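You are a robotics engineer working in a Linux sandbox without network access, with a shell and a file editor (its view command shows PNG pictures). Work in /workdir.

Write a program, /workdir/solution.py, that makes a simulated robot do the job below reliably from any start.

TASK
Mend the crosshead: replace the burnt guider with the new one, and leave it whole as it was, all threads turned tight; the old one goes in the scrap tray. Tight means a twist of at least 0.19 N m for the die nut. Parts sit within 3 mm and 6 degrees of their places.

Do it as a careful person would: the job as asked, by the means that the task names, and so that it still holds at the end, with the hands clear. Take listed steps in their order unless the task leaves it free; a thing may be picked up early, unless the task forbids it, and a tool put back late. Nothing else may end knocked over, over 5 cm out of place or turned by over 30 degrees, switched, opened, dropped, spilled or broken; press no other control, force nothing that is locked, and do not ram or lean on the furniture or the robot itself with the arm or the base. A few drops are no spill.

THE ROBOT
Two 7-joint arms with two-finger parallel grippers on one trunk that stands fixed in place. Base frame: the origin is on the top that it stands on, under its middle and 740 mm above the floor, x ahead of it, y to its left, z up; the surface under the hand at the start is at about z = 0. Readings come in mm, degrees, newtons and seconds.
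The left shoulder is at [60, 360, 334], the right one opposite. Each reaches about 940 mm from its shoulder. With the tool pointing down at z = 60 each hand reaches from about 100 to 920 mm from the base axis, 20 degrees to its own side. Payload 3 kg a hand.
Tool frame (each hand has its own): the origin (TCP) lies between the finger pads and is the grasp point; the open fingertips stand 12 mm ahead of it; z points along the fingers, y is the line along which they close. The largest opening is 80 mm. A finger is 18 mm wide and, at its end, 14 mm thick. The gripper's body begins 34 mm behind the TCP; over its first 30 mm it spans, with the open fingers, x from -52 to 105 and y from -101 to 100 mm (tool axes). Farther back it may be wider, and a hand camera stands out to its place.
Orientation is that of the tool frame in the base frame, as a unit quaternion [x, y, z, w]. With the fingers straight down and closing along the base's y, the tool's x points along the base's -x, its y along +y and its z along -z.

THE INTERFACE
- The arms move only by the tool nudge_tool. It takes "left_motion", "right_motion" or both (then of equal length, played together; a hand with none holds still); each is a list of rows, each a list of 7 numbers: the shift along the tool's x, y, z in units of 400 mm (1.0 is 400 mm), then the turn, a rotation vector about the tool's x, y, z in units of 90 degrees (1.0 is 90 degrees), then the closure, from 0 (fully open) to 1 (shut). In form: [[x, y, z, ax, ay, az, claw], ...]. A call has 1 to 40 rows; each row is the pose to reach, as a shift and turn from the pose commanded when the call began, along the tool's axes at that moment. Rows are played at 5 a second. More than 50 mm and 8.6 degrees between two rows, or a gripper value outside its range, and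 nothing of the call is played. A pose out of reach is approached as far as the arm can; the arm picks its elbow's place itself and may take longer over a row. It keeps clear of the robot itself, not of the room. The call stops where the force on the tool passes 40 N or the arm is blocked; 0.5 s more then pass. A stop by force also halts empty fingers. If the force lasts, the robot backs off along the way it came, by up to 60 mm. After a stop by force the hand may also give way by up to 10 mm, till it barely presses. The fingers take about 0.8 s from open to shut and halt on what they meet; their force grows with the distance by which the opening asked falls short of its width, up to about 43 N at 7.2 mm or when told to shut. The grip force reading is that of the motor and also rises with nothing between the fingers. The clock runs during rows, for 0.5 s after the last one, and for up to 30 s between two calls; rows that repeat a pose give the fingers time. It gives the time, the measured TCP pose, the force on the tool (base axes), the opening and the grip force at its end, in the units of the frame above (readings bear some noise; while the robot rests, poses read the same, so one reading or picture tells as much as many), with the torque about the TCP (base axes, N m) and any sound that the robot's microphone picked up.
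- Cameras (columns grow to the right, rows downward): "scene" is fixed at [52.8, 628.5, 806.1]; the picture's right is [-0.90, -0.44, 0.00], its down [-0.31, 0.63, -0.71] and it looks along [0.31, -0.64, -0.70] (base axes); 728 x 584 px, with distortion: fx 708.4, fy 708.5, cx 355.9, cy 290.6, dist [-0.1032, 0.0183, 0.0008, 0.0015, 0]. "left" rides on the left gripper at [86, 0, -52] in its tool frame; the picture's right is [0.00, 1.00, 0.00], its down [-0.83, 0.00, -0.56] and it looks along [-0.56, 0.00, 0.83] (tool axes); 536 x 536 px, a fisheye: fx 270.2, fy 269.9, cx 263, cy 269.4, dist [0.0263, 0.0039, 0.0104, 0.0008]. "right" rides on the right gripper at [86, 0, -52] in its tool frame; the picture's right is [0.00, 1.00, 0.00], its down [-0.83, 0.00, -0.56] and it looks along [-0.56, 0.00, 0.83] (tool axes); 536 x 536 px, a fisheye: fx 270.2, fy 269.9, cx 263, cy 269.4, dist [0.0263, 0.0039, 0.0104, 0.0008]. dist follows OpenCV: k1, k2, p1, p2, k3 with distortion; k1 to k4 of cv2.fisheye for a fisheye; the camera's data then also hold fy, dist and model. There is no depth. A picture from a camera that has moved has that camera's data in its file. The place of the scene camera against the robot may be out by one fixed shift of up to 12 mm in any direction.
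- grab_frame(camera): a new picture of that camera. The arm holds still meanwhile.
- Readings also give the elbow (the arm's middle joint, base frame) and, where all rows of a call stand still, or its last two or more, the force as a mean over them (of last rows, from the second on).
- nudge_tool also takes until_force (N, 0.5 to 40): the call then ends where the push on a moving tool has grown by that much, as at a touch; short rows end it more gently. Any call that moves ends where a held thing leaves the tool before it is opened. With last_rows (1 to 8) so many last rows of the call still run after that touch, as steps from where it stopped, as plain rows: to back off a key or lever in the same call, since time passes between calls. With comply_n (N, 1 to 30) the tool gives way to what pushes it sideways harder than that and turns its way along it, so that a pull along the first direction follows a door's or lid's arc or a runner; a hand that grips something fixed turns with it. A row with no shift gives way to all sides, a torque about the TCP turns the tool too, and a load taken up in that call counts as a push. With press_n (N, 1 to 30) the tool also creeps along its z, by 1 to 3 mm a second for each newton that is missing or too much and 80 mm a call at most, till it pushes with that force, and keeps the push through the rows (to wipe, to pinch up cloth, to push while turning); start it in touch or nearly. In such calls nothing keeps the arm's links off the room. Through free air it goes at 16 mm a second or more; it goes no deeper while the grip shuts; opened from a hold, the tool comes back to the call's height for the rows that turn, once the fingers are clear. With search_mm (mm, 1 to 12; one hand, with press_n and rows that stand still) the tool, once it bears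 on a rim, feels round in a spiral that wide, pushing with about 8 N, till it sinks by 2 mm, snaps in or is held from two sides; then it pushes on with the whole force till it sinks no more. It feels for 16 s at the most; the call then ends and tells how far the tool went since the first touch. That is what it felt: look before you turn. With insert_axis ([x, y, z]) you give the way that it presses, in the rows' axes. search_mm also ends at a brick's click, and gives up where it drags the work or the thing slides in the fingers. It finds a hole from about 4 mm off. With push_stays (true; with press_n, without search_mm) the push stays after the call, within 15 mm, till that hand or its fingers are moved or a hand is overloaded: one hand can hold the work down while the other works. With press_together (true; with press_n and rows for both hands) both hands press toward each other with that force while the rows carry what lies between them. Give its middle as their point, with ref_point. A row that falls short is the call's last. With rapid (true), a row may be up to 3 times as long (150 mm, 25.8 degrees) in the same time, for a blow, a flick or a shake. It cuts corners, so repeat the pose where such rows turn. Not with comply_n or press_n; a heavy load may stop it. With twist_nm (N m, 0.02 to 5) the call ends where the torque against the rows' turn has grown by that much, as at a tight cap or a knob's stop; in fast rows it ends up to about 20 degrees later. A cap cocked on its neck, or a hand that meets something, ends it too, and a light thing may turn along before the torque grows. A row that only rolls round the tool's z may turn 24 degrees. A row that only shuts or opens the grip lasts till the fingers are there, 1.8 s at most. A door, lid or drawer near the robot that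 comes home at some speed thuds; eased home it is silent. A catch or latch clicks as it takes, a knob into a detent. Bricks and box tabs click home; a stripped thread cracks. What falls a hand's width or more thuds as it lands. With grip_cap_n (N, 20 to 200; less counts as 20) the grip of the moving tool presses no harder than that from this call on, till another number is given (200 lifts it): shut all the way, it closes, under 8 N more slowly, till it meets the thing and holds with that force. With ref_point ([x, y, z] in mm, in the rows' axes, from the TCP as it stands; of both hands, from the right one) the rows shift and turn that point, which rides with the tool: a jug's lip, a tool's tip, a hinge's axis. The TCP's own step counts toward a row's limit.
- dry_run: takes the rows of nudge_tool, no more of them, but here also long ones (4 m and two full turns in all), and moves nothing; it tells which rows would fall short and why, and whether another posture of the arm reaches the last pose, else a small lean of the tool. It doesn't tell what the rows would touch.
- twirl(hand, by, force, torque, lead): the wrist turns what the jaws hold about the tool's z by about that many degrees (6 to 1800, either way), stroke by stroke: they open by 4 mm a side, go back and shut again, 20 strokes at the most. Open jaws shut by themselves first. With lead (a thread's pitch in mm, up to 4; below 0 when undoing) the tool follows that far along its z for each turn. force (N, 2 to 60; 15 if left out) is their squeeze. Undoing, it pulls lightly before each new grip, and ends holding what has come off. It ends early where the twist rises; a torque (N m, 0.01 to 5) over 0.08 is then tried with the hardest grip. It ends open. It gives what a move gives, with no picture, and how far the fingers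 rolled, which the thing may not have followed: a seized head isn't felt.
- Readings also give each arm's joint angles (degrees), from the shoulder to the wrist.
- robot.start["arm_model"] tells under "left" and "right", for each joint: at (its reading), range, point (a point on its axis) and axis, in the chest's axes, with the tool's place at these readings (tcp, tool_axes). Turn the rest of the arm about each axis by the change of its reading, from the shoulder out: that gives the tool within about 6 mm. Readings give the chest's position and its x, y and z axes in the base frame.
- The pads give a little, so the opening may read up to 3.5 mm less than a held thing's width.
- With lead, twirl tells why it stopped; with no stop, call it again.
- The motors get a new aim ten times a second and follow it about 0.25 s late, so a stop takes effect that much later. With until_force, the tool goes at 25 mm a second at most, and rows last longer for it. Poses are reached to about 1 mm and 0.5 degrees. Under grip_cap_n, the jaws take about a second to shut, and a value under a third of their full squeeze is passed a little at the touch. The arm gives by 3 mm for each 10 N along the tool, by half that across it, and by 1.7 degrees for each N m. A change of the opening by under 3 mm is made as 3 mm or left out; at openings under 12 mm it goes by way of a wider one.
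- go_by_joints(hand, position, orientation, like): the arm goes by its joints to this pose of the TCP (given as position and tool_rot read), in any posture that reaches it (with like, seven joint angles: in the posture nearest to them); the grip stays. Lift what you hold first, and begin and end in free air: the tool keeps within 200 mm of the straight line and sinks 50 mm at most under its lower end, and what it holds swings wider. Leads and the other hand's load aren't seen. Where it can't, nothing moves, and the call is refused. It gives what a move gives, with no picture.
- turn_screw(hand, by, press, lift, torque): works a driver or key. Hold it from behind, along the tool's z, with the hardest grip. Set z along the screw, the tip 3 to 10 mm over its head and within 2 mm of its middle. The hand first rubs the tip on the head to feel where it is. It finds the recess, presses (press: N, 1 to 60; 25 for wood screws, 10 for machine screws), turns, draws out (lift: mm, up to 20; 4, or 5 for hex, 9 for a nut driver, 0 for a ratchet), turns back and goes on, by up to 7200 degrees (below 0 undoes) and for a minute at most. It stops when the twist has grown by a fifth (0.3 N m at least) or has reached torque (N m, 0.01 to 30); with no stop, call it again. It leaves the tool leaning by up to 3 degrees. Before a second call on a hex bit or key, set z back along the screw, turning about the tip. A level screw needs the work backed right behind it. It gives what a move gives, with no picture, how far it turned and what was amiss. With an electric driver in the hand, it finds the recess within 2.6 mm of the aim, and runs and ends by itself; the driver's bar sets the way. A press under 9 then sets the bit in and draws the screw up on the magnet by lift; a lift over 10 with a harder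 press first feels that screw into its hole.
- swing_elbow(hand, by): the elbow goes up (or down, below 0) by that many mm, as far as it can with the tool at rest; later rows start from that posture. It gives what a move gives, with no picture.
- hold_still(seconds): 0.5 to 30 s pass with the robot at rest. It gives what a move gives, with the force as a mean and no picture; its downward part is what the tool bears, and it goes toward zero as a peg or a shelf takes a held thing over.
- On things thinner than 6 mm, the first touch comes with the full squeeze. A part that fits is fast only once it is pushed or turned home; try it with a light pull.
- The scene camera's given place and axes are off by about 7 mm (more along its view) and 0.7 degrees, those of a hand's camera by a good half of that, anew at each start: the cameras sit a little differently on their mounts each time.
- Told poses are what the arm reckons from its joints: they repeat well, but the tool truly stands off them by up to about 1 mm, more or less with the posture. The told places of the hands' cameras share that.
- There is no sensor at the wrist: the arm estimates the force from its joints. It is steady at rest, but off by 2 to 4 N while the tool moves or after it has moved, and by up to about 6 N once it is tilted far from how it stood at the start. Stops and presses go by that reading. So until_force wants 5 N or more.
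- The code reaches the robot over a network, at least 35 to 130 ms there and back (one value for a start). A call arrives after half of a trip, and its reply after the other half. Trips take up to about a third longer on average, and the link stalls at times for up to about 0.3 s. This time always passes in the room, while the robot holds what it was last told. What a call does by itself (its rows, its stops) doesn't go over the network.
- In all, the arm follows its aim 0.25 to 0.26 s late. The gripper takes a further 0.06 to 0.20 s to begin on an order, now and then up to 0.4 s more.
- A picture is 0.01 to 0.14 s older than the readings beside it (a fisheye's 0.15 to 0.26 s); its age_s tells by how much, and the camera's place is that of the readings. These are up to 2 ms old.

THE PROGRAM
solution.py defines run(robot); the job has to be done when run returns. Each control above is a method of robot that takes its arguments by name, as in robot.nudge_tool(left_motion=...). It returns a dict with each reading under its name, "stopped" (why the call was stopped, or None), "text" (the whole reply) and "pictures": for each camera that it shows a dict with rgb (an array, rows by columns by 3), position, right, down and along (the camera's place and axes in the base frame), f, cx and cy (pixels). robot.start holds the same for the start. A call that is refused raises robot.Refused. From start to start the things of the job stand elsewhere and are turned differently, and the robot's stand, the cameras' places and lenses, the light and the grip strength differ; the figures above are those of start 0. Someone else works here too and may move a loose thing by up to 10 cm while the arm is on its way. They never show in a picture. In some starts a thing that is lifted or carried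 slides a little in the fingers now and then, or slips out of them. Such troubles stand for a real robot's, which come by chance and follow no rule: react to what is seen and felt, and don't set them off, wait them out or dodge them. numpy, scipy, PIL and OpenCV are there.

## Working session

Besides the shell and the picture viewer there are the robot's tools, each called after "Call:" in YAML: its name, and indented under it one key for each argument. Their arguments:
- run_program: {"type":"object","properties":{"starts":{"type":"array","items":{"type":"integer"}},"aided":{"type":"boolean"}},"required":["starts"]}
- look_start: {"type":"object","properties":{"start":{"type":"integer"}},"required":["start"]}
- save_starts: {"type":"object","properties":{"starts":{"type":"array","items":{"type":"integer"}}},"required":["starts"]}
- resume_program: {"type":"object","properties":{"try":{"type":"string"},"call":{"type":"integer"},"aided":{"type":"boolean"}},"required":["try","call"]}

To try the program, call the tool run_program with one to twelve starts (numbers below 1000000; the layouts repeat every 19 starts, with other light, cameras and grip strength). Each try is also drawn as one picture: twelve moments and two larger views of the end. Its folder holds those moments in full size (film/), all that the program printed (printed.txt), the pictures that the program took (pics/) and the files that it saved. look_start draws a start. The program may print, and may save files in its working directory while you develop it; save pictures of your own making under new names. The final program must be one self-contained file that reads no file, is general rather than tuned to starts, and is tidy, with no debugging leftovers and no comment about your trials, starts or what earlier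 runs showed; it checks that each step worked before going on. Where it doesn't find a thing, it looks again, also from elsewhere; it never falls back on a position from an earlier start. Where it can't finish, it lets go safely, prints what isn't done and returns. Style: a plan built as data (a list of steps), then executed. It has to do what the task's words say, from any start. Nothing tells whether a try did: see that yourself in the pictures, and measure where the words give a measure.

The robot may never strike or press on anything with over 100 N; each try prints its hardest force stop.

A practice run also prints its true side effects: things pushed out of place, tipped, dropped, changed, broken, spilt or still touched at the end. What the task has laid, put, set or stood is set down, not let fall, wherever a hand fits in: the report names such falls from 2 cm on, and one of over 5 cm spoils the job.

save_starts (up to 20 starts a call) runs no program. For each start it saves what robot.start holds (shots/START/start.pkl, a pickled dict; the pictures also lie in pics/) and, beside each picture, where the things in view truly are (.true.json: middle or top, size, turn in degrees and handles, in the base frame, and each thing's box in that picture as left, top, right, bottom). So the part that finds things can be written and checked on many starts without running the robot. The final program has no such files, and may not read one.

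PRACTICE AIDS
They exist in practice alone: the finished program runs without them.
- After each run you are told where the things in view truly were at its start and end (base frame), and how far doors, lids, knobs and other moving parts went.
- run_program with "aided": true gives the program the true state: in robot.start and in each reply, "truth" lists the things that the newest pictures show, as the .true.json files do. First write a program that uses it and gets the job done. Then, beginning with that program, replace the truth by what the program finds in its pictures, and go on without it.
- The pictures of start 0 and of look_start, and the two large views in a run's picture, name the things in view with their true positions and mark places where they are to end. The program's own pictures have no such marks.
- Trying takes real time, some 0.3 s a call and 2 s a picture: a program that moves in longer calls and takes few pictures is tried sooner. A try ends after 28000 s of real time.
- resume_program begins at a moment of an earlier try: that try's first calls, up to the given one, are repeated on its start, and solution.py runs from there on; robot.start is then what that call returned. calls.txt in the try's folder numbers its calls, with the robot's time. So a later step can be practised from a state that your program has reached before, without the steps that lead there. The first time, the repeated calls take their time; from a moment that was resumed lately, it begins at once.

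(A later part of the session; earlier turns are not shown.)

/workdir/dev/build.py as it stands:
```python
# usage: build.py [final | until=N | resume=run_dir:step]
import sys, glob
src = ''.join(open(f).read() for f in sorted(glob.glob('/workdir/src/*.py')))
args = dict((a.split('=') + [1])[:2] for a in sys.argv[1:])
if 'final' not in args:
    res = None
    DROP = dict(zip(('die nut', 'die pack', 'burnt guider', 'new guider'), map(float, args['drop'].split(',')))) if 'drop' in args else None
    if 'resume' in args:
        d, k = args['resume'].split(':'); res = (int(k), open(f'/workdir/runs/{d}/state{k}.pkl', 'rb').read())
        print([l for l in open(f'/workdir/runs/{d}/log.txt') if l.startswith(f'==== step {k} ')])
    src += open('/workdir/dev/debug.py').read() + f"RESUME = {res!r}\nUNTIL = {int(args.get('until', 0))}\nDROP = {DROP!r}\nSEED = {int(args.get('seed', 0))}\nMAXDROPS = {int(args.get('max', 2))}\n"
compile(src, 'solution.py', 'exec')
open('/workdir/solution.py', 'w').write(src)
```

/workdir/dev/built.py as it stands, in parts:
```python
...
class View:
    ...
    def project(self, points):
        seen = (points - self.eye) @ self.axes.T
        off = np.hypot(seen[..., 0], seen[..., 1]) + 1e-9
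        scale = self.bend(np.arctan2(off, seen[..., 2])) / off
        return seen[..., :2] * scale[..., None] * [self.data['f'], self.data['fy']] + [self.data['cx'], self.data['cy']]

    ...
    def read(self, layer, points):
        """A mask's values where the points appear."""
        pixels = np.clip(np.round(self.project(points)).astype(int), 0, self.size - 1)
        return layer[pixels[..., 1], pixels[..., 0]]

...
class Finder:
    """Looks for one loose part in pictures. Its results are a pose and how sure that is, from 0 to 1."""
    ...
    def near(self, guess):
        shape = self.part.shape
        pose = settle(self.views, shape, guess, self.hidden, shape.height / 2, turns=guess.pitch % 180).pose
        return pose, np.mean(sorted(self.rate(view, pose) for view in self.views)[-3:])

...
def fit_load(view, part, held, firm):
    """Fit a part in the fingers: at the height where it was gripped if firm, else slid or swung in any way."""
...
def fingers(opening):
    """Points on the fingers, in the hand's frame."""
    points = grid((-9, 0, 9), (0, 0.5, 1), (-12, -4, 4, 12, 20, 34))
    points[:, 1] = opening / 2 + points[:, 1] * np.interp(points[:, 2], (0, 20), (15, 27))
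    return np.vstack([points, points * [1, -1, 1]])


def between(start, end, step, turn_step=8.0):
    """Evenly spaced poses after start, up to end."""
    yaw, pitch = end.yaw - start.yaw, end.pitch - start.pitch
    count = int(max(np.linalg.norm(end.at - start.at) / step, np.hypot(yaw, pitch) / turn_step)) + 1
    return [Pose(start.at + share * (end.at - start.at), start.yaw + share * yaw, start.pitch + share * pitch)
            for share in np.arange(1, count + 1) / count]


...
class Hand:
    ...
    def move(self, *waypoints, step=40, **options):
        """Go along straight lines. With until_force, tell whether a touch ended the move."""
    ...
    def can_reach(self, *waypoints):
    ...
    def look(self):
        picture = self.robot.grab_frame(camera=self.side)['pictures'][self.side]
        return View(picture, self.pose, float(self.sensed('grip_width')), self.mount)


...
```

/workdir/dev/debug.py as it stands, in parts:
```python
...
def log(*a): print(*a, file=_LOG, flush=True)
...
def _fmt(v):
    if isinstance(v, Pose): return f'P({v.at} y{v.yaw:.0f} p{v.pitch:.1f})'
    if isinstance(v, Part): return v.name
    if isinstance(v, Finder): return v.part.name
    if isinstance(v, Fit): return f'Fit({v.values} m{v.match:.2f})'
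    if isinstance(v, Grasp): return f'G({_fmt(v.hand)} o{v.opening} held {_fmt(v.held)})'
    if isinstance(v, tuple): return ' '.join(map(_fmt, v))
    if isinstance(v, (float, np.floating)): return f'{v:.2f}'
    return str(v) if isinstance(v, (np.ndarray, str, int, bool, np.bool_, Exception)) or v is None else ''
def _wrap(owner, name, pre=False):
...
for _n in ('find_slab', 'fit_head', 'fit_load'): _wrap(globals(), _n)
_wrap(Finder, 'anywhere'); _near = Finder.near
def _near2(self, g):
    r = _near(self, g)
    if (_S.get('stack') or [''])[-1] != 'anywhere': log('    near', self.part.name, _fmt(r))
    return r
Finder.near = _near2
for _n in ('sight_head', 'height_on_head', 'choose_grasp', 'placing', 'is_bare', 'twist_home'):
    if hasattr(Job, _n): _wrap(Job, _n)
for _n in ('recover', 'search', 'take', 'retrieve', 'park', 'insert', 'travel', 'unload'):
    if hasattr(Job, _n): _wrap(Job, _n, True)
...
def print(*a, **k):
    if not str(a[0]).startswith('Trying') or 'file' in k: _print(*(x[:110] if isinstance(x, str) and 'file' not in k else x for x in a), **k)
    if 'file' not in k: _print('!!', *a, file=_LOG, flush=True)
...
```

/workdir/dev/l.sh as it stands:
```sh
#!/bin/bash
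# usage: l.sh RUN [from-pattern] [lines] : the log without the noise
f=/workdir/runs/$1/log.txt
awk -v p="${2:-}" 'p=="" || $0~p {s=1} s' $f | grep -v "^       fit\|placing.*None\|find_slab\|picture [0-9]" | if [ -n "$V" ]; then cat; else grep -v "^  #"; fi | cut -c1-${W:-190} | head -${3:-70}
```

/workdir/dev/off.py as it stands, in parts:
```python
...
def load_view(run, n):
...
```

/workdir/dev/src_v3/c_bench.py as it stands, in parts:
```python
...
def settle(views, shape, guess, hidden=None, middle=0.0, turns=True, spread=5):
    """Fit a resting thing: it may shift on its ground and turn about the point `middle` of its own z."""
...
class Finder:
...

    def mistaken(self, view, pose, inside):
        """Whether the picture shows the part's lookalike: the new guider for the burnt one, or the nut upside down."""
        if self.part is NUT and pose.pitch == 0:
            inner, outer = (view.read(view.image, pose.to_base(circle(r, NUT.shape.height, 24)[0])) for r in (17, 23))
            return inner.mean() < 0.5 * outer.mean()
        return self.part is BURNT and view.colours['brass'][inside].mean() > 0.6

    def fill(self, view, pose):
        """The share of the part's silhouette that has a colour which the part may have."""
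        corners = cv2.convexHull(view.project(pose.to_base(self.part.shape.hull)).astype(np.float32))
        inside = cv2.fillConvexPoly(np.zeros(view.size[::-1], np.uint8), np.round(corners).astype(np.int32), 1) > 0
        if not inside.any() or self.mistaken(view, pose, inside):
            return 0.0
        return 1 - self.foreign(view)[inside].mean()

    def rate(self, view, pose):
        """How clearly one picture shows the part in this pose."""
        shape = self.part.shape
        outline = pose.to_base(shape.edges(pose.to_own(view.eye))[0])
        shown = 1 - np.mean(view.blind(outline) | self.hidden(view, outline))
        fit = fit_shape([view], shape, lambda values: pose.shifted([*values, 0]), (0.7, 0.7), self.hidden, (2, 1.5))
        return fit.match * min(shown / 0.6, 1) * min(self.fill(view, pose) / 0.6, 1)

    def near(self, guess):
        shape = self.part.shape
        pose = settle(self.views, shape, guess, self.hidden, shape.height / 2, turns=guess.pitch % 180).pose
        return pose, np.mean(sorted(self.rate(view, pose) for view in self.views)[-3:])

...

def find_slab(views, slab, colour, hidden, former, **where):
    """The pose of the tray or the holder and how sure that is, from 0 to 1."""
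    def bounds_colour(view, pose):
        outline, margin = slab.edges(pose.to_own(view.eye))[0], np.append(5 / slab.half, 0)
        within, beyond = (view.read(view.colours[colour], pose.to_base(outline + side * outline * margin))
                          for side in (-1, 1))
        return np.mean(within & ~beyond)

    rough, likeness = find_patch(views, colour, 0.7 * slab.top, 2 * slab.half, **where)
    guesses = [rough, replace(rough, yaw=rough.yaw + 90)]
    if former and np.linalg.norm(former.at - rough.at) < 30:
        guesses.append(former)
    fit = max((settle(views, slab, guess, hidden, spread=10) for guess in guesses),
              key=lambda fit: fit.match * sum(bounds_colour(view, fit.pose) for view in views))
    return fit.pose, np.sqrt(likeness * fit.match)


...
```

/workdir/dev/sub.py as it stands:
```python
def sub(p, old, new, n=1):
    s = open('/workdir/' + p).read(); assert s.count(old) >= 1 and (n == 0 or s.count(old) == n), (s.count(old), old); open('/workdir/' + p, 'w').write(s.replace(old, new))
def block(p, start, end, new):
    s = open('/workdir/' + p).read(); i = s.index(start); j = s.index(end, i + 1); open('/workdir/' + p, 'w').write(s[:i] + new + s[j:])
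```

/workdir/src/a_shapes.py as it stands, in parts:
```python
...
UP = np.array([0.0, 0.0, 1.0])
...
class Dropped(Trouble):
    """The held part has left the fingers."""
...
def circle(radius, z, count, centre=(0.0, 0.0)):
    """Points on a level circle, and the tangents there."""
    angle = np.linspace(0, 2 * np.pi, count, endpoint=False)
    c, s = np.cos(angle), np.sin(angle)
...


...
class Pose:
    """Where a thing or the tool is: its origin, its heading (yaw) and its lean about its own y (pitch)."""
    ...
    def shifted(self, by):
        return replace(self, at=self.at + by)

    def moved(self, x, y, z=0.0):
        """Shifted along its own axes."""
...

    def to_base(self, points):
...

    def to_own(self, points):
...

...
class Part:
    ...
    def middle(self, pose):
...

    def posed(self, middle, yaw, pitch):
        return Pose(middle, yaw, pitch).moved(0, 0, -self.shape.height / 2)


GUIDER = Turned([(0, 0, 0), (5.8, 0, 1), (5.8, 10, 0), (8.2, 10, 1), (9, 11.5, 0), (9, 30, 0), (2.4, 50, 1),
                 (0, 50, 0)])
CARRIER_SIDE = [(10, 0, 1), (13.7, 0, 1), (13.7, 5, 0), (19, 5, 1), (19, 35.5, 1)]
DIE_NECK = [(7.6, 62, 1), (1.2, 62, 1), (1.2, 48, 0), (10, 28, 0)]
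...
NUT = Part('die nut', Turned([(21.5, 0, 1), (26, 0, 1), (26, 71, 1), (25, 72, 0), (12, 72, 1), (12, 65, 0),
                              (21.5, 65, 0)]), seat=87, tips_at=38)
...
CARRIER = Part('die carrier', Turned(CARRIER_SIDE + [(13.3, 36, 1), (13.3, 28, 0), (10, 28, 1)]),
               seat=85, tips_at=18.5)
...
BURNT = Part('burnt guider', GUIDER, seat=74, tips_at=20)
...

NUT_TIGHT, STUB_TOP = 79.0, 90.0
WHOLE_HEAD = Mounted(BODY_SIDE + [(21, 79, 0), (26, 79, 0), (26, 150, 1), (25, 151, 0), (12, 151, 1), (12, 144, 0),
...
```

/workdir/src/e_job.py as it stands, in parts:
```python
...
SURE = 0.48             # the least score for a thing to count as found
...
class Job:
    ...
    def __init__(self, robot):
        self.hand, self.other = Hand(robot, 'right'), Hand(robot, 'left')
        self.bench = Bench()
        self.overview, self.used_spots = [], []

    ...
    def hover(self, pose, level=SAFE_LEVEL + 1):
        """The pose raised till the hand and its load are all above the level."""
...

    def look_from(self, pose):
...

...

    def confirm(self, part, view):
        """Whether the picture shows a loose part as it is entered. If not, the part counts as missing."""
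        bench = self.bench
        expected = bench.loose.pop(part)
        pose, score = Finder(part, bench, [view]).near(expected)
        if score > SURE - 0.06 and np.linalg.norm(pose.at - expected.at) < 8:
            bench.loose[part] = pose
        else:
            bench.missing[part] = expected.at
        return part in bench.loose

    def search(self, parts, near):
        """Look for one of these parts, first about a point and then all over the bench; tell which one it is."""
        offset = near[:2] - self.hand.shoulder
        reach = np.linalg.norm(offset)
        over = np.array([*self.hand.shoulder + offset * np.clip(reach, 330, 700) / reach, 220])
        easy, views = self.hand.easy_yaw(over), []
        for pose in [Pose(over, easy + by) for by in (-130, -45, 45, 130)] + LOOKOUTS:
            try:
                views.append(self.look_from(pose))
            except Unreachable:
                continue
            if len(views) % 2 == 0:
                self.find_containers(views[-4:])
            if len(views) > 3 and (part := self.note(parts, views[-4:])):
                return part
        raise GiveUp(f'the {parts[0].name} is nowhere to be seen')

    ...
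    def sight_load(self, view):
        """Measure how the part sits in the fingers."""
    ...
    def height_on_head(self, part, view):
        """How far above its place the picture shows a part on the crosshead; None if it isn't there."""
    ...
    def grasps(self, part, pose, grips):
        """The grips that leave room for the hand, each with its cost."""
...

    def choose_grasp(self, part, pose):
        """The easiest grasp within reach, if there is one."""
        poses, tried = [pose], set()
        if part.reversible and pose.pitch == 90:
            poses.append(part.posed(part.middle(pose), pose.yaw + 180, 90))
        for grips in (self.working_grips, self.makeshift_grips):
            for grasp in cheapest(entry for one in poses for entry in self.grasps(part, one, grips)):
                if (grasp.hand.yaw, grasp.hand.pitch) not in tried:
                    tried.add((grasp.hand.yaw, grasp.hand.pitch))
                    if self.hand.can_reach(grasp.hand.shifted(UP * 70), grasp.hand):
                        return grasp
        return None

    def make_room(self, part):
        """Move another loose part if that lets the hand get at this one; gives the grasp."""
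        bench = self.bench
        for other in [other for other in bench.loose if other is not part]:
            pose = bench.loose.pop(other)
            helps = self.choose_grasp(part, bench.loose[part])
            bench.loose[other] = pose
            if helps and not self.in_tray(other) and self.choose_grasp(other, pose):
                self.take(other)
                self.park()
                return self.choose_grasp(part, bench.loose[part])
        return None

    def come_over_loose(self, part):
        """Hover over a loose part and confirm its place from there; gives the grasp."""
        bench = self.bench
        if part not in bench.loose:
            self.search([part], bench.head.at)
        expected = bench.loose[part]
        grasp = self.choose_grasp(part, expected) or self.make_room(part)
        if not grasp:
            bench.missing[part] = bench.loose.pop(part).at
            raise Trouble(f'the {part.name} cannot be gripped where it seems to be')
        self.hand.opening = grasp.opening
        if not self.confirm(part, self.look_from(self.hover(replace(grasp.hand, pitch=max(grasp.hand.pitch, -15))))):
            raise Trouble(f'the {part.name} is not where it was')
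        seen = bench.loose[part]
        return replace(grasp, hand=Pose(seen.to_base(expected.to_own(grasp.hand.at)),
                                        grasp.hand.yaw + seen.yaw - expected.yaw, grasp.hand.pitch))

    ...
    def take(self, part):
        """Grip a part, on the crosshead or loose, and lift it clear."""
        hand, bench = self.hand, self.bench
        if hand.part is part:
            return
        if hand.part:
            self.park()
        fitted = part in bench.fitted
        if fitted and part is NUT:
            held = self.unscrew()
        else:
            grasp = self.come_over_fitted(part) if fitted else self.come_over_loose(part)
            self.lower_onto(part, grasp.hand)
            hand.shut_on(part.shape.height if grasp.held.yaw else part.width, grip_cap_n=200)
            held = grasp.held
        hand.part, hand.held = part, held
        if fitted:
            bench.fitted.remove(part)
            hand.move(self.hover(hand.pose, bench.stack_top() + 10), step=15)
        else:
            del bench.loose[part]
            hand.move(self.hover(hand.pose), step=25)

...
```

```bash
cd /workdir; V=1 W=250 dev/l.sh 024_start109 "near die carrier P.. 167.8" 12; V=1 W=250 dev/l.sh 024_start109 ">> park" 8; grep -n "dry runs short" runs/024_start109/log.txt; tail -12 runs/024_start109/log.txt | cut -c1-200; grep -n "picture" runs/024_start109/log.txt | head -12
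```

```text
    near die carrier P([ 167.8 -113.8   19. ] y5 p90.0) 0.43
  #31 r t347.6 n2  p[199.4, -111.3, 96.1] y5 p25.2 F[1.1, 0.3, 0.1] Mz0.23 w65.8 f0.0 q7 -3.1  
  #32 r t351.5 n3 {'until_force': 8} p[199.0, -111.5, 18.5] y5 p25.0 F[1.0, -0.2, 0.4] Mz0.17 w65.8 f0.2 q7 -10.9  
  #33 r t353.2 n1 {'grip_cap_n': 200} p[199.0, -111.5, 18.5] y5 p24.8 F[1.1, -0.3, 0.4] Mz0.17 w37.4 f26.8 q7 -10.9  
  #34 r t354.8 n5  p[199.3, -111.4, 100.1] y5 p24.8 F[0.9, 0.5, 0.7] Mz0.28 w23.9 f0.2 q7 -1.8 stopped in row 5 (right hand): the held thing left the tool; the commanded pose is now the measured one 
!! Trying again: the die carrier has slipped from the fingers.
>> recover  the die carrier has slipped from the fingers
>> unload 
  #35 r t356.2 n4  p[199.4, -111.4, 100.1] y5 p24.8 F[0.9, 0.4, 0.7] Mz0.27 w0.0 f19.3 q7 -1.8  
  #36 r t357.2 n1  p[199.3, -111.4, 100.0] y5 p24.8 F[0.9, 0.4, 0.7] Mz0.27 w14.0 f0.2 q7 -1.8  
  #37 r t358.2 n2  p[199.4, -111.4, 100.1] y5 p24.8 F[1.0, 0.4, 0.8] Mz0.27 w14.0 f0.2 q7 -1.8  
>> retrieve  die carrier
>> park 
    placing  P([ 480. -220.   19.] y0 p90.0) -> P([ 480. -220.   26.] y60 p0.0)
  #11 r t303.6 n22  p[326.1, 34.0, 135.1] y89 p-20.9 F[0.4, -0.4, -0.4] Mz0.19 w0.0 f6.2 q7 -92.8 stopped in row 6 (right hand): the held thing left the tool; the commanded pose is now the measured one ['heard: thud']
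      T die carrier [185, -33, 19] y-87 t89; crosshead die [139, -6, 13] y-172 t90
!! Trying again: the die carrier has slipped from the fingers.
>> recover  the die carrier has slipped from the fingers
>> unload 
  #12 r t305.0 n4  p[325.8, 34.3, 135.1] y89 p-20.7 F[0.5, -0.4, -0.4] Mz0.17 w0.0 f21.3 q7 -92.6  
73:   dry runs short: 15
!! Trying again: the hand finds no way there.
>> recover  the hand finds no way there
  #149 r t540.9 n1  p[339.8, -119.9, 329.8] y0 p14.7 F[1.1, 0.7, 0.0] Mz0.36 w79.6 f0.1 q7 0.8  
  #150 r t541.9 n2  p[339.8, -119.9, 329.8] y0 p14.7 F[1.1, 0.8, 0.0] Mz0.36 w79.6 f0.0 q7 0.8  
>> take  crosshead die
    choose_grasp  crosshead die P([127.1 -24.1  13. ] y97 p90.0) -> G(P([125.   -7.2  16.2] y112 p-25.0) o61.91391901700148 held P([-16.2   0.    4.1] y0 p115.0))
!! Trying again: the hand finds no way there.
  #152 r t544.8 n1  p[339.8, -119.9, 329.8] y0 p14.7 F[1.2, 0.7, 0.0] Mz0.36 w79.6 f0.0 q7 0.8  
  #153 r t545.8 n2  p[339.8, -119.9, 329.8] y0 p14.7 F[1.1, 0.7, 0.0] Mz0.36 w79.6 f0.0 q7 0.8  
  #154 r t546.8 n2  p[339.8, -119.9, 329.8] y0 p14.7 F[1.1, 0.7, 0.0] Mz0.36 w79.6 f0.0 q7 0.8  
!! Stopped: the hand finds no way there. Not done: fit the die; fit the pressure ring; put on the die nut; tighten the die nut; withdraw.
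!! cpu 84 calls 154 pics 20
6:  #4 picture 1
28:  #17 picture 2
31:  #20 picture 3
35:  #23 picture 4
37:  #26 picture 5
44:  #30 picture 6
59:  #40 picture 7
61:  #43 picture 8
65:  #46 picture 9
67:  #49 picture 10
75:  #68 picture 11
103:  #76 picture 12
```

```bash
cd /workdir; dev/l.sh 022_start101 ">> search" 24; cd dev; python - <<'E'
from off import *
ims=[]
for n in range(3,10):
    v,b,T=load_view('022_start101',n); t=T['die nut']; 
    if t['tilt']!=90: continue
    b.loose.pop(NUT,None)
    out=[]
    for yaw in (240,60):
        p,s=Finder(NUT,b,[v]).near(NUT.posed(np.array(t['centre'],float),yaw,90)); out.append((yaw,round(s,2)))
    print(n,t['centre'],t['yaw'],out)
    u=v.project(np.array(t['centre'],float)).astype(int)
    im=np.pad(v.data['rgb'],((90,90),(90,90),(0,0)))[u[1]:u[1]+180,u[0]:u[0]+180]
    ims.append(cv2.resize((255*(im/255.)**.6).astype(np.uint8),None,fx=2,fy=2,interpolation=cv2.INTER_CUBIC))
ims+= [ims[0]*0]*(6-len(ims))
cv2.imwrite('/tmp/m.png',np.vstack([np.hstack(ims[k:k+3]) for k in (0,3)])[:,:,::-1])
E
```

```text
>> search   [418.2 231.4  26. ]
    anywhere die nut -> P([430.2 245.2  26. ] y239 p90.0) 0.81
>> take  die nut
    choose_grasp  die nut P([430.2 245.2  26. ] y239 p90.0) -> G(P([404.1 201.   26. ] y239 p25.0) o80 held P([-46.4  -0.  -21.6] y0 p65.0))
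    near die nut P([430.3 244.5  26. ] y239 p90.0) 0.74
      T die nut [413, 214, 106] y149 t90
>> insert  die nut
    placing  P([255.9 100.3 123. ] y0 p0.0) -> P([255.9 100.3 138.2] y120 p-65.0)
      T die nut [255, 102, 203] y98 t0
    fit_load  die nut P([-46.4  -0.  -21.6] y0 p65.0) True -> Fit([-0.1  0.2  0.1 -0.7] m0.66)
    fit_load  die nut P([-46.4  -0.  -21.6] y0 p65.0) False -> Fit([-1.1 -0.2  1.8 -1.1] m0.73)
    sight_head   -> P([255.5  99.4   0. ] y-0 p0.0)
      T die nut [256, 99, 190] y99 t0
      T die nut [255, 100, 123] y98 t0
    sight_head   -> P([255.9 100.1   0. ] y-0 p0.0)
    height_on_head  die nut  -> -0.40
==== step 12 tighten the die nut (after call 55, t 317.6)
    sight_head   -> P([255.6 100.5   0. ] y-0 p0.0)
      T die nut [255, 100, 120] y18 t0
      T die nut [255, 100, 115] y-144 t0
    twist_home  0.04 -> True
    sight_head   -> P([256.2 100.1   0. ] y-0 p0.0)
    height_on_head  die nut  -> -0.35
==== step 13 withdraw (after call 96, t 393.7)
3 [411.0, 215.0, 26.0] 150.0 [(240, np.float64(0.78)), (60, np.float64(0.77))]
4 [411.0, 215.0, 26.0] 150.0 [(240, np.float64(0.86)), (60, np.float64(0.85))]
5 [411.0, 215.0, 26.0] 150.0 [(240, np.float64(0.77)), (60, np.float64(0.75))]
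6 [411.0, 215.0, 26.0] 150.0 [(240, np.float64(0.81)), (60, np.float64(0.79))]
7 [411.0, 215.0, 26.0] 150.0 [(240, np.float64(0.73)), (60, np.float64(0.67))]
8 [411.0, 215.0, 26.0] 150.0 [(240, np.float64(0.74)), (60, np.float64(0.74))]
```

View /tmp/m.png

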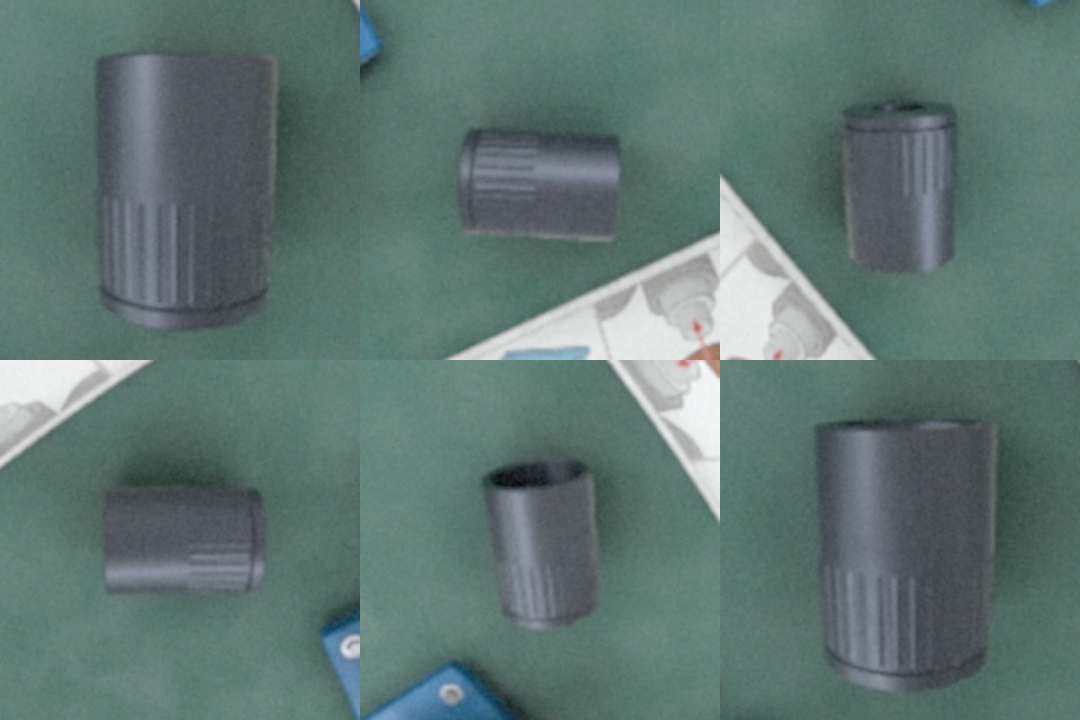

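```bash
cd /workdir/dev; python - <<'E'
from off import *
np.set_printoptions(precision=2, linewidth=250)
zs=np.arange(58,73,1.0)
print(zs)
for n in range(3,9):
    v,b,T=load_view('022_start101',n); t=T['die nut']
    b.loose.pop(NUT,None)
    p,s=Finder(NUT,b,[v]).near(NUT.posed(np.array(t['centre'],float),240,90))
    eye=p.to_own(v.eye); a0=np.arctan2(eye[1],eye[0]); a=a0+np.linspace(-.9,.9,30)
    g=v.image.mean(2)
    def prof(z):
        P=p.to_base(np.c_[26*np.cos(a),26*np.sin(a),a*0+z]); u=v.project(P).astype(np.float32)
        return cv2.remap(g,u[None],None,cv2.INTER_LINEAR).mean()
    m=prof(55); print(n,np.array([prof(z)/m for z in zs])); m=prof(17); print(' ',np.array([prof(72-z)/m for z in zs]))
E
```

```text
[58. 59. 60. 61. 62. 63. 64. 65. 66. 67. 68. 69. 70. 71. 72.]
3 [1.03 1.03 1.03 1.03 1.03 1.03 1.   0.83 0.7  0.88 1.01 1.02 1.01 1.   1.01]
  [1.01 1.01 1.01 1.01 1.02 1.02 1.01 1.01 1.01 1.03 1.03 1.03 1.02 0.97 0.88]
4 [1.01 1.01 1.01 1.01 1.01 0.98 0.91 0.8  0.76 0.85 0.92 0.93 0.9  0.89 0.91]
  [0.99 0.99 1.   1.   0.99 0.99 0.99 0.99 0.99 0.99 1.   0.99 0.98 0.94 0.9 ]
5 [1.01 1.01 1.01 1.   1.   0.98 0.89 0.77 0.77 0.88 0.96 0.96 0.89 0.75 0.64]
  [0.99 0.99 1.   1.   0.99 0.99 0.99 0.99 0.99 0.99 0.99 0.99 0.99 0.99 1.01]
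6 [0.99 0.99 1.   1.   1.   0.98 0.9  0.79 0.78 0.87 0.95 0.97 0.94 0.92 0.93]
  [1.02 1.01 1.01 1.02 1.01 1.01 1.02 1.02 1.02 1.02 1.02 1.02 0.99 0.96 0.94]
7 [0.99 0.99 0.99 0.99 0.98 0.94 0.88 0.84 0.84 0.89 0.94 0.97 0.98 0.97 0.95]
  [1.   1.   0.99 0.99 0.99 0.99 0.99 0.99 0.99 0.99 0.98 0.98 0.97 0.91 0.79]
8 [1.02 1.02 1.03 1.03 1.03 1.04 1.   0.84 0.74 0.91 1.01 1.03 1.03 1.02 0.99]
  [0.99 0.99 1.   1.   1.   1.   1.   0.99 1.   1.   1.   1.   1.   0.95 0.8 ]
```

```bash
cd /workdir/dev; python - <<'E'
from sub import *
sub('src/a_shapes.py', """        return Pose(middle, yaw, pitch).moved(0, 0, -self.shape.height / 2)
""", """        return Pose(middle, yaw, pitch).moved(0, 0, -self.shape.height / 2)

    def both_ways(self, pose):
        \"\"\"The pose and, if the part lies, the same with its ends swapped.\"\"\"
        return [pose, self.posed(self.middle(pose), pose.yaw + 180, 90)] if pose.pitch == 90 else [pose]
""")
sub('src/a_shapes.py', "NUT_TIGHT, STUB_TOP = 79.0, 90.0", "NUT_TIGHT, NUT_GROOVE, STUB_TOP = 79.0, 65.7, 90.0")
block('src/c_bench.py', '    def mistaken(', '    def fill(', '''    def mistaken(self, view, pose, inside):
        """Whether the picture shows a lookalike: the new guider for the burnt one, or the nut the other way round."""
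        def shade(radius, z):
            points = circle(radius, z, 48)[0]
            facing = pose.to_base(points)[:, 2] > pose.to_base(UP * z)[2] + radius / 2 * (pose.pitch == 90) - 1
            return view.read(view.image, pose.to_base(points[facing])).mean()

        def groove(z):
            return min(shade(NUT.shape.radius, z + by) for by in (-1, 0, 1)) / shade(NUT.shape.radius, (9 * z + 36) / 10)

        if self.part is NUT and pose.pitch == 0:
            return shade(17, NUT.shape.height) < 0.5 * shade(23, NUT.shape.height)
        if self.part is NUT and pose.pitch == 90:
            return groove(NUT.shape.height - NUT_GROOVE) < 0.95 * groove(NUT_GROOVE)
        return self.part is BURNT and view.colours['brass'][inside].mean() > 0.6

''')
block('src/c_bench.py', '    def near(self, guess):', 'def find_slab', '''    def refine(self, guess):
        shape = self.part.shape
        pose = settle(self.views, shape, guess, self.hidden, shape.height / 2, turns=guess.pitch % 180).pose
        return pose, np.mean(sorted(self.rate(view, pose) for view in self.views)[-3:])

    def near(self, guess):
        """The part about where it is expected, unless it clearly lies the other way round."""
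        found, *swapped = map(self.refine, self.part.both_ways(guess))
        return next((other for other in swapped if other[1] > found[1] + 0.06), found)

    def anywhere(self):
        rated = sorted((entry for view in self.views for entry in self.guesses(view)), key=lambda entry: -entry[1])
        standing, lying = ([pose for pose, _ in rated if (pose.pitch == 90) == lies] for lies in (False, True))
        guesses = standing[:6] + [way for pose in lying[:10] for way in self.part.both_ways(pose)]
        return max(map(self.refine, guesses), key=lambda entry: entry[1], default=(None, 0.0))


''')
block('src/e_job.py', '    def confirm(', '    def search(', '''    def confirm(self, part, view):
        """Whether the picture shows a loose part as it is entered. If it doesn't show it at all, it counts as missing."""
        bench = self.bench
        expected = bench.loose.pop(part)
        pose, score = Finder(part, bench, [view]).near(expected)
        in_place = np.linalg.norm(pose.at - expected.at) < 8
        if score > SURE + (-0.06 if in_place else 0.1):
            bench.loose[part] = pose
        else:
            bench.missing[part] = expected.at
        return in_place and part in bench.loose

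''')
block('src/e_job.py', '    def choose_grasp(', '    def make_room(', '''    def choose_grasp(self, part, pose):
        """The easiest grasp within reach, if there is one, but none like those that have just failed."""
        poses, shunned = part.both_ways(pose) if part.reversible else [pose], list(self.failed_grips)
        for grips in (self.working_grips, self.makeshift_grips):
            for grasp in cheapest(entry for one in poses for entry in self.grasps(part, one, grips)):
                if not any(len(between(grasp.hand, other, 12, 9)) == 1 for other in shunned):
                    if self.hand.can_reach(grasp.hand.shifted(UP * 70), grasp.hand):
                        return grasp
                    shunned.append(grasp.hand)
        return None

''')
sub('src/e_job.py', "self.overview, self.used_spots = [], []", "self.overview, self.used_spots, self.failed_grips = [], [], []")
sub('src/e_job.py', """        self.hand.opening = grasp.opening
        if not self.confirm(""", """        self.failed_grips.append(grasp.hand)
        self.hand.opening = grasp.opening
        if not self.confirm(""")
sub('src/e_job.py', """        self.hand.opening = grasp.opening
        view = self.look_from(self.hover(grasp.hand, bench""", """        self.failed_grips.append(grasp.hand)
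        self.hand.opening = grasp.opening
        view = self.look_from(self.hover(grasp.hand, bench""")
sub('src/e_job.py', """        hand.part, hand.held = part, held
""", """        hand.part, hand.held, self.failed_grips = part, held, []
""")
sub('dev/debug.py', """_near = Finder.near
def _near2(self, g):
    r = _near(self, g)
    if (_S.get('stack') or [''])[-1] != 'anywhere': log('    near', self.part.name, _fmt(r))
    return r
Finder.near = _near2""", "_wrap(Finder, 'near')")
sub('dev/debug.py', "o{v.opening} held", "o{v.opening:.0f} held")
sub('dev/debug.py', "'insert', 'travel', 'unload'", "'insert', 'travel', 'unload', 'make_room'")
E
python - <<'E'
from off import *
for n in range(3,9):
    v,b,T=load_view('022_start101',n); t=T['die nut']; b.loose.pop(NUT,None)
    print(n,[(lambda r:(round(r[0].yaw)%360,round(r[1],2)))(Finder(NUT,b,[v]).near(NUT.posed(np.array(t['centre'],float),yaw,90))) for yaw in (240,60)])
vs=[load_view('024_start109',n) for n in (2,3,4,5)]; b=vs[-1][1]; b.loose.pop(CARRIER,None); t=time.time()
print(Finder(CARRIER,b,[v[0] for v in vs]).anywhere(), time.time()-t)
v,b,T=load_view('024_start109',6); p=b.loose.pop(CARRIER); print(Finder(CARRIER,b,[v]).near(p))
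E
cd ..; python dev/build.py resume=021_start109:8
```

```text
3 [(240, np.float64(0.78)), (240, np.float64(0.78))]
4 [(240, np.float64(0.86)), (240, np.float64(0.86))]
5 [(240, np.float64(0.77)), (240, np.float64(0.77))]
6 [(239, np.float64(0.81)), (239, np.float64(0.81))]
7 [(239, np.float64(0.73)), (239, np.float64(0.73))]
8 [(239, np.float64(0.74)), (239, np.float64(0.74))]
(Pose(at=array([ 166.74, -114.23,   19.  ]), yaw=np.float64(3.9276759684554943), pitch=90), np.float64(0.6515015642456101)) 12.559074401855469
(Pose(at=array([ 207.73, -110.81,   19.  ]), yaw=np.float64(183.89756466023985), pitch=90), np.float64(0.5932163524991811))
['==== step 8 fit the die carrier (after call 141, t 289.6)\n']
```

Call:
resume_program:
  try: "021_start109"
  call: 141
  aided: true

```text
start 109: the program ran to its end; ended at 806 s after 312 calls; force stops 0; side effects: xh ring was dropped, not set down; xh die was dropped, not set down; xh carrier was dropped, not set down; picture: runs/025_start109/film.png
truly, at the start (base frame, mm): new guider middle [427.0, 66.0, 25.0], turned -155.0 degrees; crosshead die middle [305.0, 150.0, 130.0], turned -90.0 degrees; pressure ring middle [305.0, 150.0, 139.0], turned -90.0 degrees; die nut middle [305.0, 150.0, 115.0], turned -90.0 degrees; scrap top [364.0, -118.0, 4.0], turned -60.0 degrees; leaflet middle [605.0, 119.0, 133.0], turned -82.0 degrees
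truly, at the end (base frame, mm): new guider middle [305.0, 150.0, 99.0], turned -140.0 degrees; die carrier middle [305.0, 150.0, 103.0], turned -139.0 degrees; crosshead die middle [305.0, 150.0, 130.0], turned 35.0 degrees; pressure ring middle [305.0, 151.0, 139.0], turned -156.0 degrees; die nut middle [305.0, 150.0, 115.0], turned -56.0 degrees; burnt guider middle [364.0, -122.0, 29.0], turned -135.0 degrees; scrap top [366.0, -123.0, 4.0], turned -61.0 degrees; leaflet middle [605.0, 119.0, 133.0], turned -82.0 degrees; scrap tray middle [366.0, -123.0, 18.0], turned -61.0 degrees
The crosshead is mended.
cpu 74 calls 312 pics 43
```

```bash
cd /workdir; W=210 dev/l.sh 025_start109 "" 200 | grep -v "choose_grasp\|sight_head\|is_bare\|>> recover\|>> retrieve\|placing"
```

```text
      T new guider [305, 150, 99] y-140 t0; die carrier [293, 90, 31] y-85 t90; crosshead die [152, -4, 13] y18 t90; pressure ring [501, 55, 19] y11 t90; die nut [160, 59, 36] y-56 t0; leaflet [605, 119, 133] y
==== step 8 fit the die carrier (after call 0, t 289.7)
>> take  die carrier
    near die carrier P([310.3  92.3  30.5] y185 p90.0) -> P([310.5  93.1  30.5] y184 p90.0) 0.74
      T die carrier [293, 90, 101] y-85 t90
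>> insert  die carrier
>> park 
      T die carrier [479, -220, 103] y-120 t90
      T burnt guider [363, -119, 29] y-135 t0
      T die carrier [479, -221, 44] y-120 t90
      T die carrier [480, -221, 19] y-120 t90
!! Trying again: the die carrier cannot be brought to its seat as it is held.
>> take  die carrier
    near die carrier P([ 496.1 -229.1   19. ] y150 p90.0) -> P([ 494.6 -228.8   19. ] y151 p90.0) 0.67
      T die carrier [480, -221, 101] y-120 t90
>> insert  die carrier
      T die carrier [305, 150, 160] y-140 t5
    fit_load  die carrier P([-28.8  -0.  -13.4] y0 p65.0) True -> Fit([-0.7 -0.3 -0.  -4.2] m0.57)
    fit_load  die carrier P([-28.8  -0.  -13.4] y0 p65.0) False -> Fit([-0.4 -0.4 -0.2 -4.2] m0.60)
      T die carrier [305, 150, 150] y-140 t1
      T die carrier [305, 150, 103] y-140 t0
    height_on_head  die carrier  -> 0.11
==== step 9 fit the die (after call 37, t 344.8)
>> take  crosshead die
    near crosshead die P([157.5 -19.   13. ] y109 p90.0) -> P([158.5 -20.6  13. ] y110 p90.0) 0.49
      T crosshead die [152, -3, 94] y19 t90
>> insert  crosshead die
>> park 
      T crosshead die [140, -79, 94] y31 t90
      T crosshead die [139, -78, 37] y29 t90
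      T crosshead die [140, -78, 13] y30 t90
!! Trying again: the crosshead die cannot be brought to its seat as it is held.
>> take  crosshead die
   dry runs short: 1
    near crosshead die P([148.7 -94.3  13. ] y120 p90.0) -> P([149.2 -92.1  13. ] y120 p90.0) 0.53
      T crosshead die [141, -77, 94] y30 t90
>> insert  crosshead die
>> park 
      T crosshead die [360, 20, 93] y14 t90
      T crosshead die [360, 20, 37] y14 t90
      T crosshead die [360, 20, 13] y15 t90
!! Trying again: the crosshead die cannot be brought to its seat as it is held.
>> take  crosshead die
    near crosshead die P([364.1   3.3  13. ] y105 p90.0) -> P([365.2   4.3  13. ] y105 p90.0) 0.68
      T crosshead die [361, 20, 93] y15 t90
>> insert  crosshead die
      T crosshead die [306, 151, 159] y-48 t1
    fit_load  crosshead die P([-20.2   0.  -12.9] y0 p65.0) True -> Fit([-0.9 -0.2 -0.   0.7] m0.43)
    fit_load  crosshead die P([-20.2   0.  -12.9] y0 p65.0) False -> Fit([  1.8   0.1 -24.6 -10.9] m0.60)
      T crosshead die [312, 130, 161] y-47 t11
      T crosshead die [311, 130, 140] y-47 t11
      T crosshead die [308, -47, 13] y179 t90; scrap tray [366, -123, 18] y-61 t0
      T crosshead die [295, -47, 13] y-176 t90
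    height_on_head  crosshead die  -> None
!! Trying again: the crosshead die does not sit in its place.
    height_on_head  crosshead die  -> None
>> search   [305.4 150.1   0. ]
      T burnt guider [364, -122, 29] y-135 t0
    anywhere crosshead die -> P([290.4 -45.5  13. ] y292 p90.0) 0.54
>> take  crosshead die
>> make_room  crosshead die
!! Trying again: the crosshead die cannot be gripped where it seems to be.
>> search   [290.4 -45.5  13. ]
    anywhere crosshead die -> P([296.2 -63.6  13. ] y94 p90.0) 0.70
>> take  crosshead die
    near crosshead die P([296.2 -63.6  13. ] y94 p90.0) -> P([295.7 -63.5  13. ] y94 p90.0) 0.82
      T crosshead die [295, -46, 93] y-176 t90
>> insert  crosshead die
>> park 
      T crosshead die [382, -340, 92] y45 t90
      T crosshead die [380, -340, 36] y45 t90
      T crosshead die [380, -340, 13] y45 t90
!! Trying again: the crosshead die cannot be brought to its seat as it is held.
>> take  crosshead die
    near crosshead die P([ 368.1 -327.7   13. ] y-45 p90.0) -> P([ 367.9 -328.5   13. ] y-44 p90.0) 0.64
      T crosshead die [379, -340, 94] y46 t90
>> insert  crosshead die
      T crosshead die [411, -392, 13] y23 t108
!! Trying again: the crosshead die has slipped from the fingers.
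>> unload 
      T crosshead die [414, -395, 13] y29 t90
>> search   [ 383.5 -341.4  184.5]
    anywhere crosshead die -> P([ 422.1 -409.6   13. ] y119 p90.0) 0.61
>> take  crosshead die
    near crosshead die P([ 422.1 -409.6   13. ] y119 p90.0) -> P([ 422.6 -409.2   13. ] y118 p90.0) 0.53
      T crosshead die [415, -395, 94] y28 t90
>> insert  crosshead die
      T crosshead die [306, 150, 161] y34 t1
    fit_load  crosshead die P([-19.3   0.  -15.1] y0 p60.0) True -> Fit([-1.3 -0.8  0.   4.3] m0.42)
    fit_load  crosshead die P([-19.3   0.  -15.1] y0 p60.0) False -> Fit([ -7.5  -0.6   1.  -11.1] m0.59)
      T crosshead die [304, 151, 150] y34 t5
      T crosshead die [305, 150, 136] y34 t6
      T crosshead die [305, 151, 130] y34 t0
    height_on_head  crosshead die  -> 1.48
==== step 10 fit the pressure ring (after call 188, t 606.7)
>> take  pressure ring
    near pressure ring P([501.6  60.3  19. ] y280 p90.0) -> P([501.3  60.6  19. ] y281 p90.0) 0.75
      T pressure ring [501, 55, 100] y11 t91
>> insert  pressure ring
>> park 
      T pressure ring [362, 299, 101] y120 t90
      T pressure ring [361, 299, 42] y120 t90
      T pressure ring [360, 299, 19] y120 t90
!! Trying again: the pressure ring cannot be brought to its seat as it is held.
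>> take  pressure ring
   dry runs short: 4
    near pressure ring P([354.8 297.3  19. ] y30 p90.0) -> P([356.9 297.4  19. ] y29 p90.0) 0.76
      T pressure ring [360, 300, 100] y120 t90
>> insert  pressure ring
>> park 
      T pressure ring [537, -342, 98] y135 t90
      T pressure ring [539, -340, 43] y135 t90
      T pressure ring [539, -341, 19] y136 t90
!! Trying again: the pressure ring cannot be brought to its seat as it is held.
>> take  pressure ring
    near pressure ring P([ 535.8 -344.    19. ] y45 p90.0) -> P([ 535.8 -344.1   19. ] y45 p90.0) 0.68
      T pressure ring [539, -341, 100] y136 t90
>> insert  pressure ring
      T pressure ring [304, 149, 171] y-156 t179
    fit_load  pressure ring P([-10.2   0.   -4.7] y0 p65.0) True -> Fit([ 0.3 -0.3 -0.  -1.9] m0.71)
    fit_load  pressure ring P([-10.2   0.   -4.7] y0 p65.0) False -> Fit([ 0.2 -0.3 -0.  -2.2] m0.72)
      T pressure ring [305, 149, 160] y-156 t178
      T pressure ring [305, 151, 139] y-156 t180
    height_on_head  pressure ring  -> 1.27
==== step 11 put on the die nut (after call 247, t 691.1)
>> take  die nut
    near die nut P([159.5  59.7   0. ] y150 p0.0) -> P([160.2  59.4   0. ] y150 p0.0) 0.70
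      T die nut [160, 59, 116] y-56 t0
>> insert  die nut
      T die nut [306, 150, 203] y-56 t1
    fit_load  die nut P([  0.   0. -50.] y0 p-0.0) True -> Fit([-0.2 -0.5 -0.  -1.1] m0.69)
    fit_load  die nut P([  0.   0. -50.] y0 p-0.0) False -> Fit([-0.1 -0.5 -0.2 -1. ] m0.69)
      T die nut [305, 149, 190] y-56 t1
      T die nut [305, 150, 123] y-56 t0
    height_on_head  die nut  -> -0.70
==== step 12 tighten the die nut (after call 266, t 717.8)
      T die nut [305, 150, 120] y-136 t0
      T die nut [305, 150, 115] y66 t0
    twist_home  0.06 -> True
    height_on_head  die nut  -> -0.64
==== step 13 withdraw (after call 311, t 804.0)
```

```bash
cd /workdir; V=1 W=330 dev/l.sh 021_start109 "==== step 3" 26 | grep -v "choose_gr\|sight_head\|placing"; echo; sed -n 60,72p runs/021_start109/calls.txt | cut -c1-200; echo; V=1 W=250 dev/l.sh 025_start109 "fit_load  crosshead die" 14
```

```text
==== step 3 take off the pressure ring (after call 55, t 114.5)
>> take  die pack
  #58 r t118.6 n12  p[305.2, 149.0, 179.4] y105 p0.1 F[0.0, 0.1, -0.7] Mz0.09 w65.9 f0.0 q7 -66.4  
    height_on_head  die pack  -> 0.01
  #60 r t119.9 n2  p[305.5, 151.1, 179.2] y105 p0.1 F[-0.3, 0.0, -0.5] Mz0.15 w65.9 f0.0 q7 -66.4  
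  #61 r t123.3 n3 {'until_force': 8} p[306.1, 150.2, 116.2] y105 p-0.1 F[1.1, 0.0, 0.1] Mz0.11 w65.9 f0.1 q7 -70.6  
  #62 r t124.5 n1 {'grip_cap_n': 200} p[305.6, 150.2, 116.2] y105 p-0.1 F[-0.1, -0.1, 0.5] Mz0.11 w37.8 f26.6 q7 -70.6  
  #63 r t126.1 n5  p[305.9, 149.8, 164.2] y105 p-0.1 F[0.0, 1.0, -4.6] Mz0.08 w37.5 f27.5 q7 -67.4  
      T die carrier [306, 150, 149] y-84 t1; crosshead die [306, 149, 176] y-84 t1; pressure ring [306, 149, 185] y-86 t1
>> park 
  #66 r t128.5 n17  p[357.2, 40.6, 185.3] y92 p-0.3 F[0.7, 1.0, -1.0] Mz0.16 w0.0 f18.6 q7 -63.5 stopped in row 6 (right hand): the held thing left the tool; the commanded pose is now the measured one ['heard: thud']
      T die carrier [293, 90, 31] y-85 t90; crosshead die [215, 23, 13] y-176 t109; pressure ring [488, 49, 20] y-133 t79
!! Trying again: the die pack has slipped from the fingers.
>> recover  the die pack has slipped from the fingers
  #67 r t129.9 n4  p[357.2, 40.5, 185.3] y92 p-0.3 F[0.8, 1.5, -1.0] Mz0.17 w0.0 f18.4 q7 -63.5  
      T crosshead die [152, -4, 13] y18 t90; pressure ring [501, 55, 19] y11 t90
  #68 r t130.9 n1  p[357.2, 40.5, 185.3] y92 p-0.3 F[0.8, 1.5, -0.9] Mz0.17 w14.0 f0.2 q7 -63.5  
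  #69 r t131.9 n2  p[357.2, 40.5, 185.3] y92 p-0.3 F[0.8, 1.4, -0.9] Mz0.16 w14.0 f0.0 q7 -63.5  
>> retrieve  die pack
>> search  die pack carrier with the die die carrier [357.2  40.6 185.3]
  #71 r t136.4 n19  p[357.4, 40.1, 219.5] y-31 p-0.1 F[0.8, 0.7, -1.3] Mz0.2 w14.0 f0.1 q7 45.9  
      T burnt guider [305, 150, 99] y-90 t0

60 119.9 s nudge_tool
61 123.3 s nudge_tool
62 124.5 s nudge_tool
63 126.1 s nudge_tool
64 126.3 s dry_run
65 126.9 s dry_run
66 128.5 s nudge_tool
67 129.9 s nudge_tool
68 130.9 s nudge_tool
69 131.9 s nudge_tool
70 132.0 s dry_run
71 136.4 s nudge_tool
72 136.6 s grab_frame

    fit_load  crosshead die P([-20.2   0.  -12.9] y0 p65.0) True -> Fit([-0.9 -0.2 -0.   0.7] m0.43)
    fit_load  crosshead die P([-20.2   0.  -12.9] y0 p65.0) False -> Fit([  1.8   0.1 -24.6 -10.9] m0.60)
    sight_head   -> P([305.4 150.1   0. ] y-0 p0.0)
  #87 r t414.8 n3  p[312.5, 127.2, 168.7] y105 p-54.2 F[2.4, -1.1, -1.1] Mz0.4 w25.2 f26.9 q7 -145.9  
      T crosshead die [312, 130, 161] y-47 t11
  #88 r t416.8 n7 {'until_force': 7} p[311.7, 127.5, 148.0] y105 p-54.3 F[2.2, -0.6, 2.5] Mz0.4 w25.2 f27.3 q7 -149.2  
      T crosshead die [311, 130, 140] y-47 t11
  #89 r t417.8 n1  p[310.8, 126.7, 146.6] y105 p-54.3 F[2.0, -1.0, -0.4] Mz0.36 w39.2 f0.0 q7 -149.6  
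      T crosshead die [308, -47, 13] y179 t90; scrap tray [366, -123, 18] y-61 t0
  #90 r t419.4 n5  p[311.1, 126.7, 228.2] y105 p-54.1 F[2.2, -1.5, -0.3] Mz0.26 w39.2 f0.0 q7 -130.9  
      T crosshead die [295, -47, 13] y-176 t90
  #92 r t422.1 n10  p[305.7, 150.7, 176.9] y105 p-0.4 F[0.5, -0.4, -0.5] Mz0.05 w39.2 f0.0 q7 -32.2  
    sight_head   -> P([305.6 150.2   0. ] y-0 p0.0)
    height_on_head  crosshead die  -> None
```

```bash
cd /workdir/dev; python - <<'E'
from sub import *
block('src/e_job.py', '    def sight_load(', '    def height_on_head(', '''    def sight_load(self, view):
        """Measure how the part sits in the fingers. If it seems to have slid, a look from higher up decides."""
        hand = self.hand
        fit, slid = (fit_load(view, hand.part, hand.held, firm) for firm in (True, False))
        if fit.match < 0.4 or (abs(slid.values[2]) > 3 and slid.match > fit.match + 0.08):
            hand.move(view.hand.shifted(UP * 50), step=25)
            second = fit_load(hand.look(), hand.part, hand.held, False)
            apart, fit = min(((np.linalg.norm(one.values[:3] - second.values[:3]), one) for one in (fit, slid)),
                             key=lambda entry: entry[0])
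            if apart > 4 or max(fit.match, second.match) < 0.4:
                raise Dropped(f'the {hand.part.name} does not sit in the fingers as it should')
        hand.held = fit.pose

''')
E
cd ..; python dev/build.py resume=021_start109:8
```

```text
['==== step 8 fit the die carrier (after call 141, t 289.6)\n']
```

Call:
resume_program:
  try: "021_start109"
  call: 141
  aided: true

```text
start 109: the program ran to its end; ended at 608 s after 453 calls; force stops 0; side effects: xh ring was dropped, not set down; xh die was dropped, not set down; xh carrier was dropped, not set down; picture: runs/026_start109/film.png
truly, at the start (base frame, mm): new guider middle [427.0, 66.0, 25.0], turned -155.0 degrees; crosshead die middle [305.0, 150.0, 130.0], turned -90.0 degrees; pressure ring middle [305.0, 150.0, 139.0], turned -90.0 degrees; die nut middle [305.0, 150.0, 115.0], turned -90.0 degrees; scrap top [364.0, -118.0, 4.0], turned -60.0 degrees; leaflet middle [605.0, 119.0, 133.0], turned -82.0 degrees
truly, at the end (base frame, mm): new guider middle [305.0, 150.0, 99.0], turned -140.0 degrees; die carrier middle [305.0, 150.0, 103.0], turned -139.0 degrees; crosshead die middle [305.0, 150.0, 130.0], turned -86.0 degrees; pressure ring middle [306.0, 150.0, 139.0], turned 7.0 degrees; die nut middle [160.0, 59.0, 36.0], turned -56.0 degrees; burnt guider middle [363.0, -119.0, 29.0], turned -135.0 degrees; scrap top [364.0, -118.0, 4.0], turned -60.0 degrees; leaflet middle [605.0, 119.0, 133.0], turned -82.0 degrees; scrap tray middle [364.0, -118.0, 18.0], turned -60.0 degrees
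Stopped: the hand finds no way there. Not done: fit the pressure ring; put on the die nut; tighten the die nut
cpu 37 calls 453 pics 25
```

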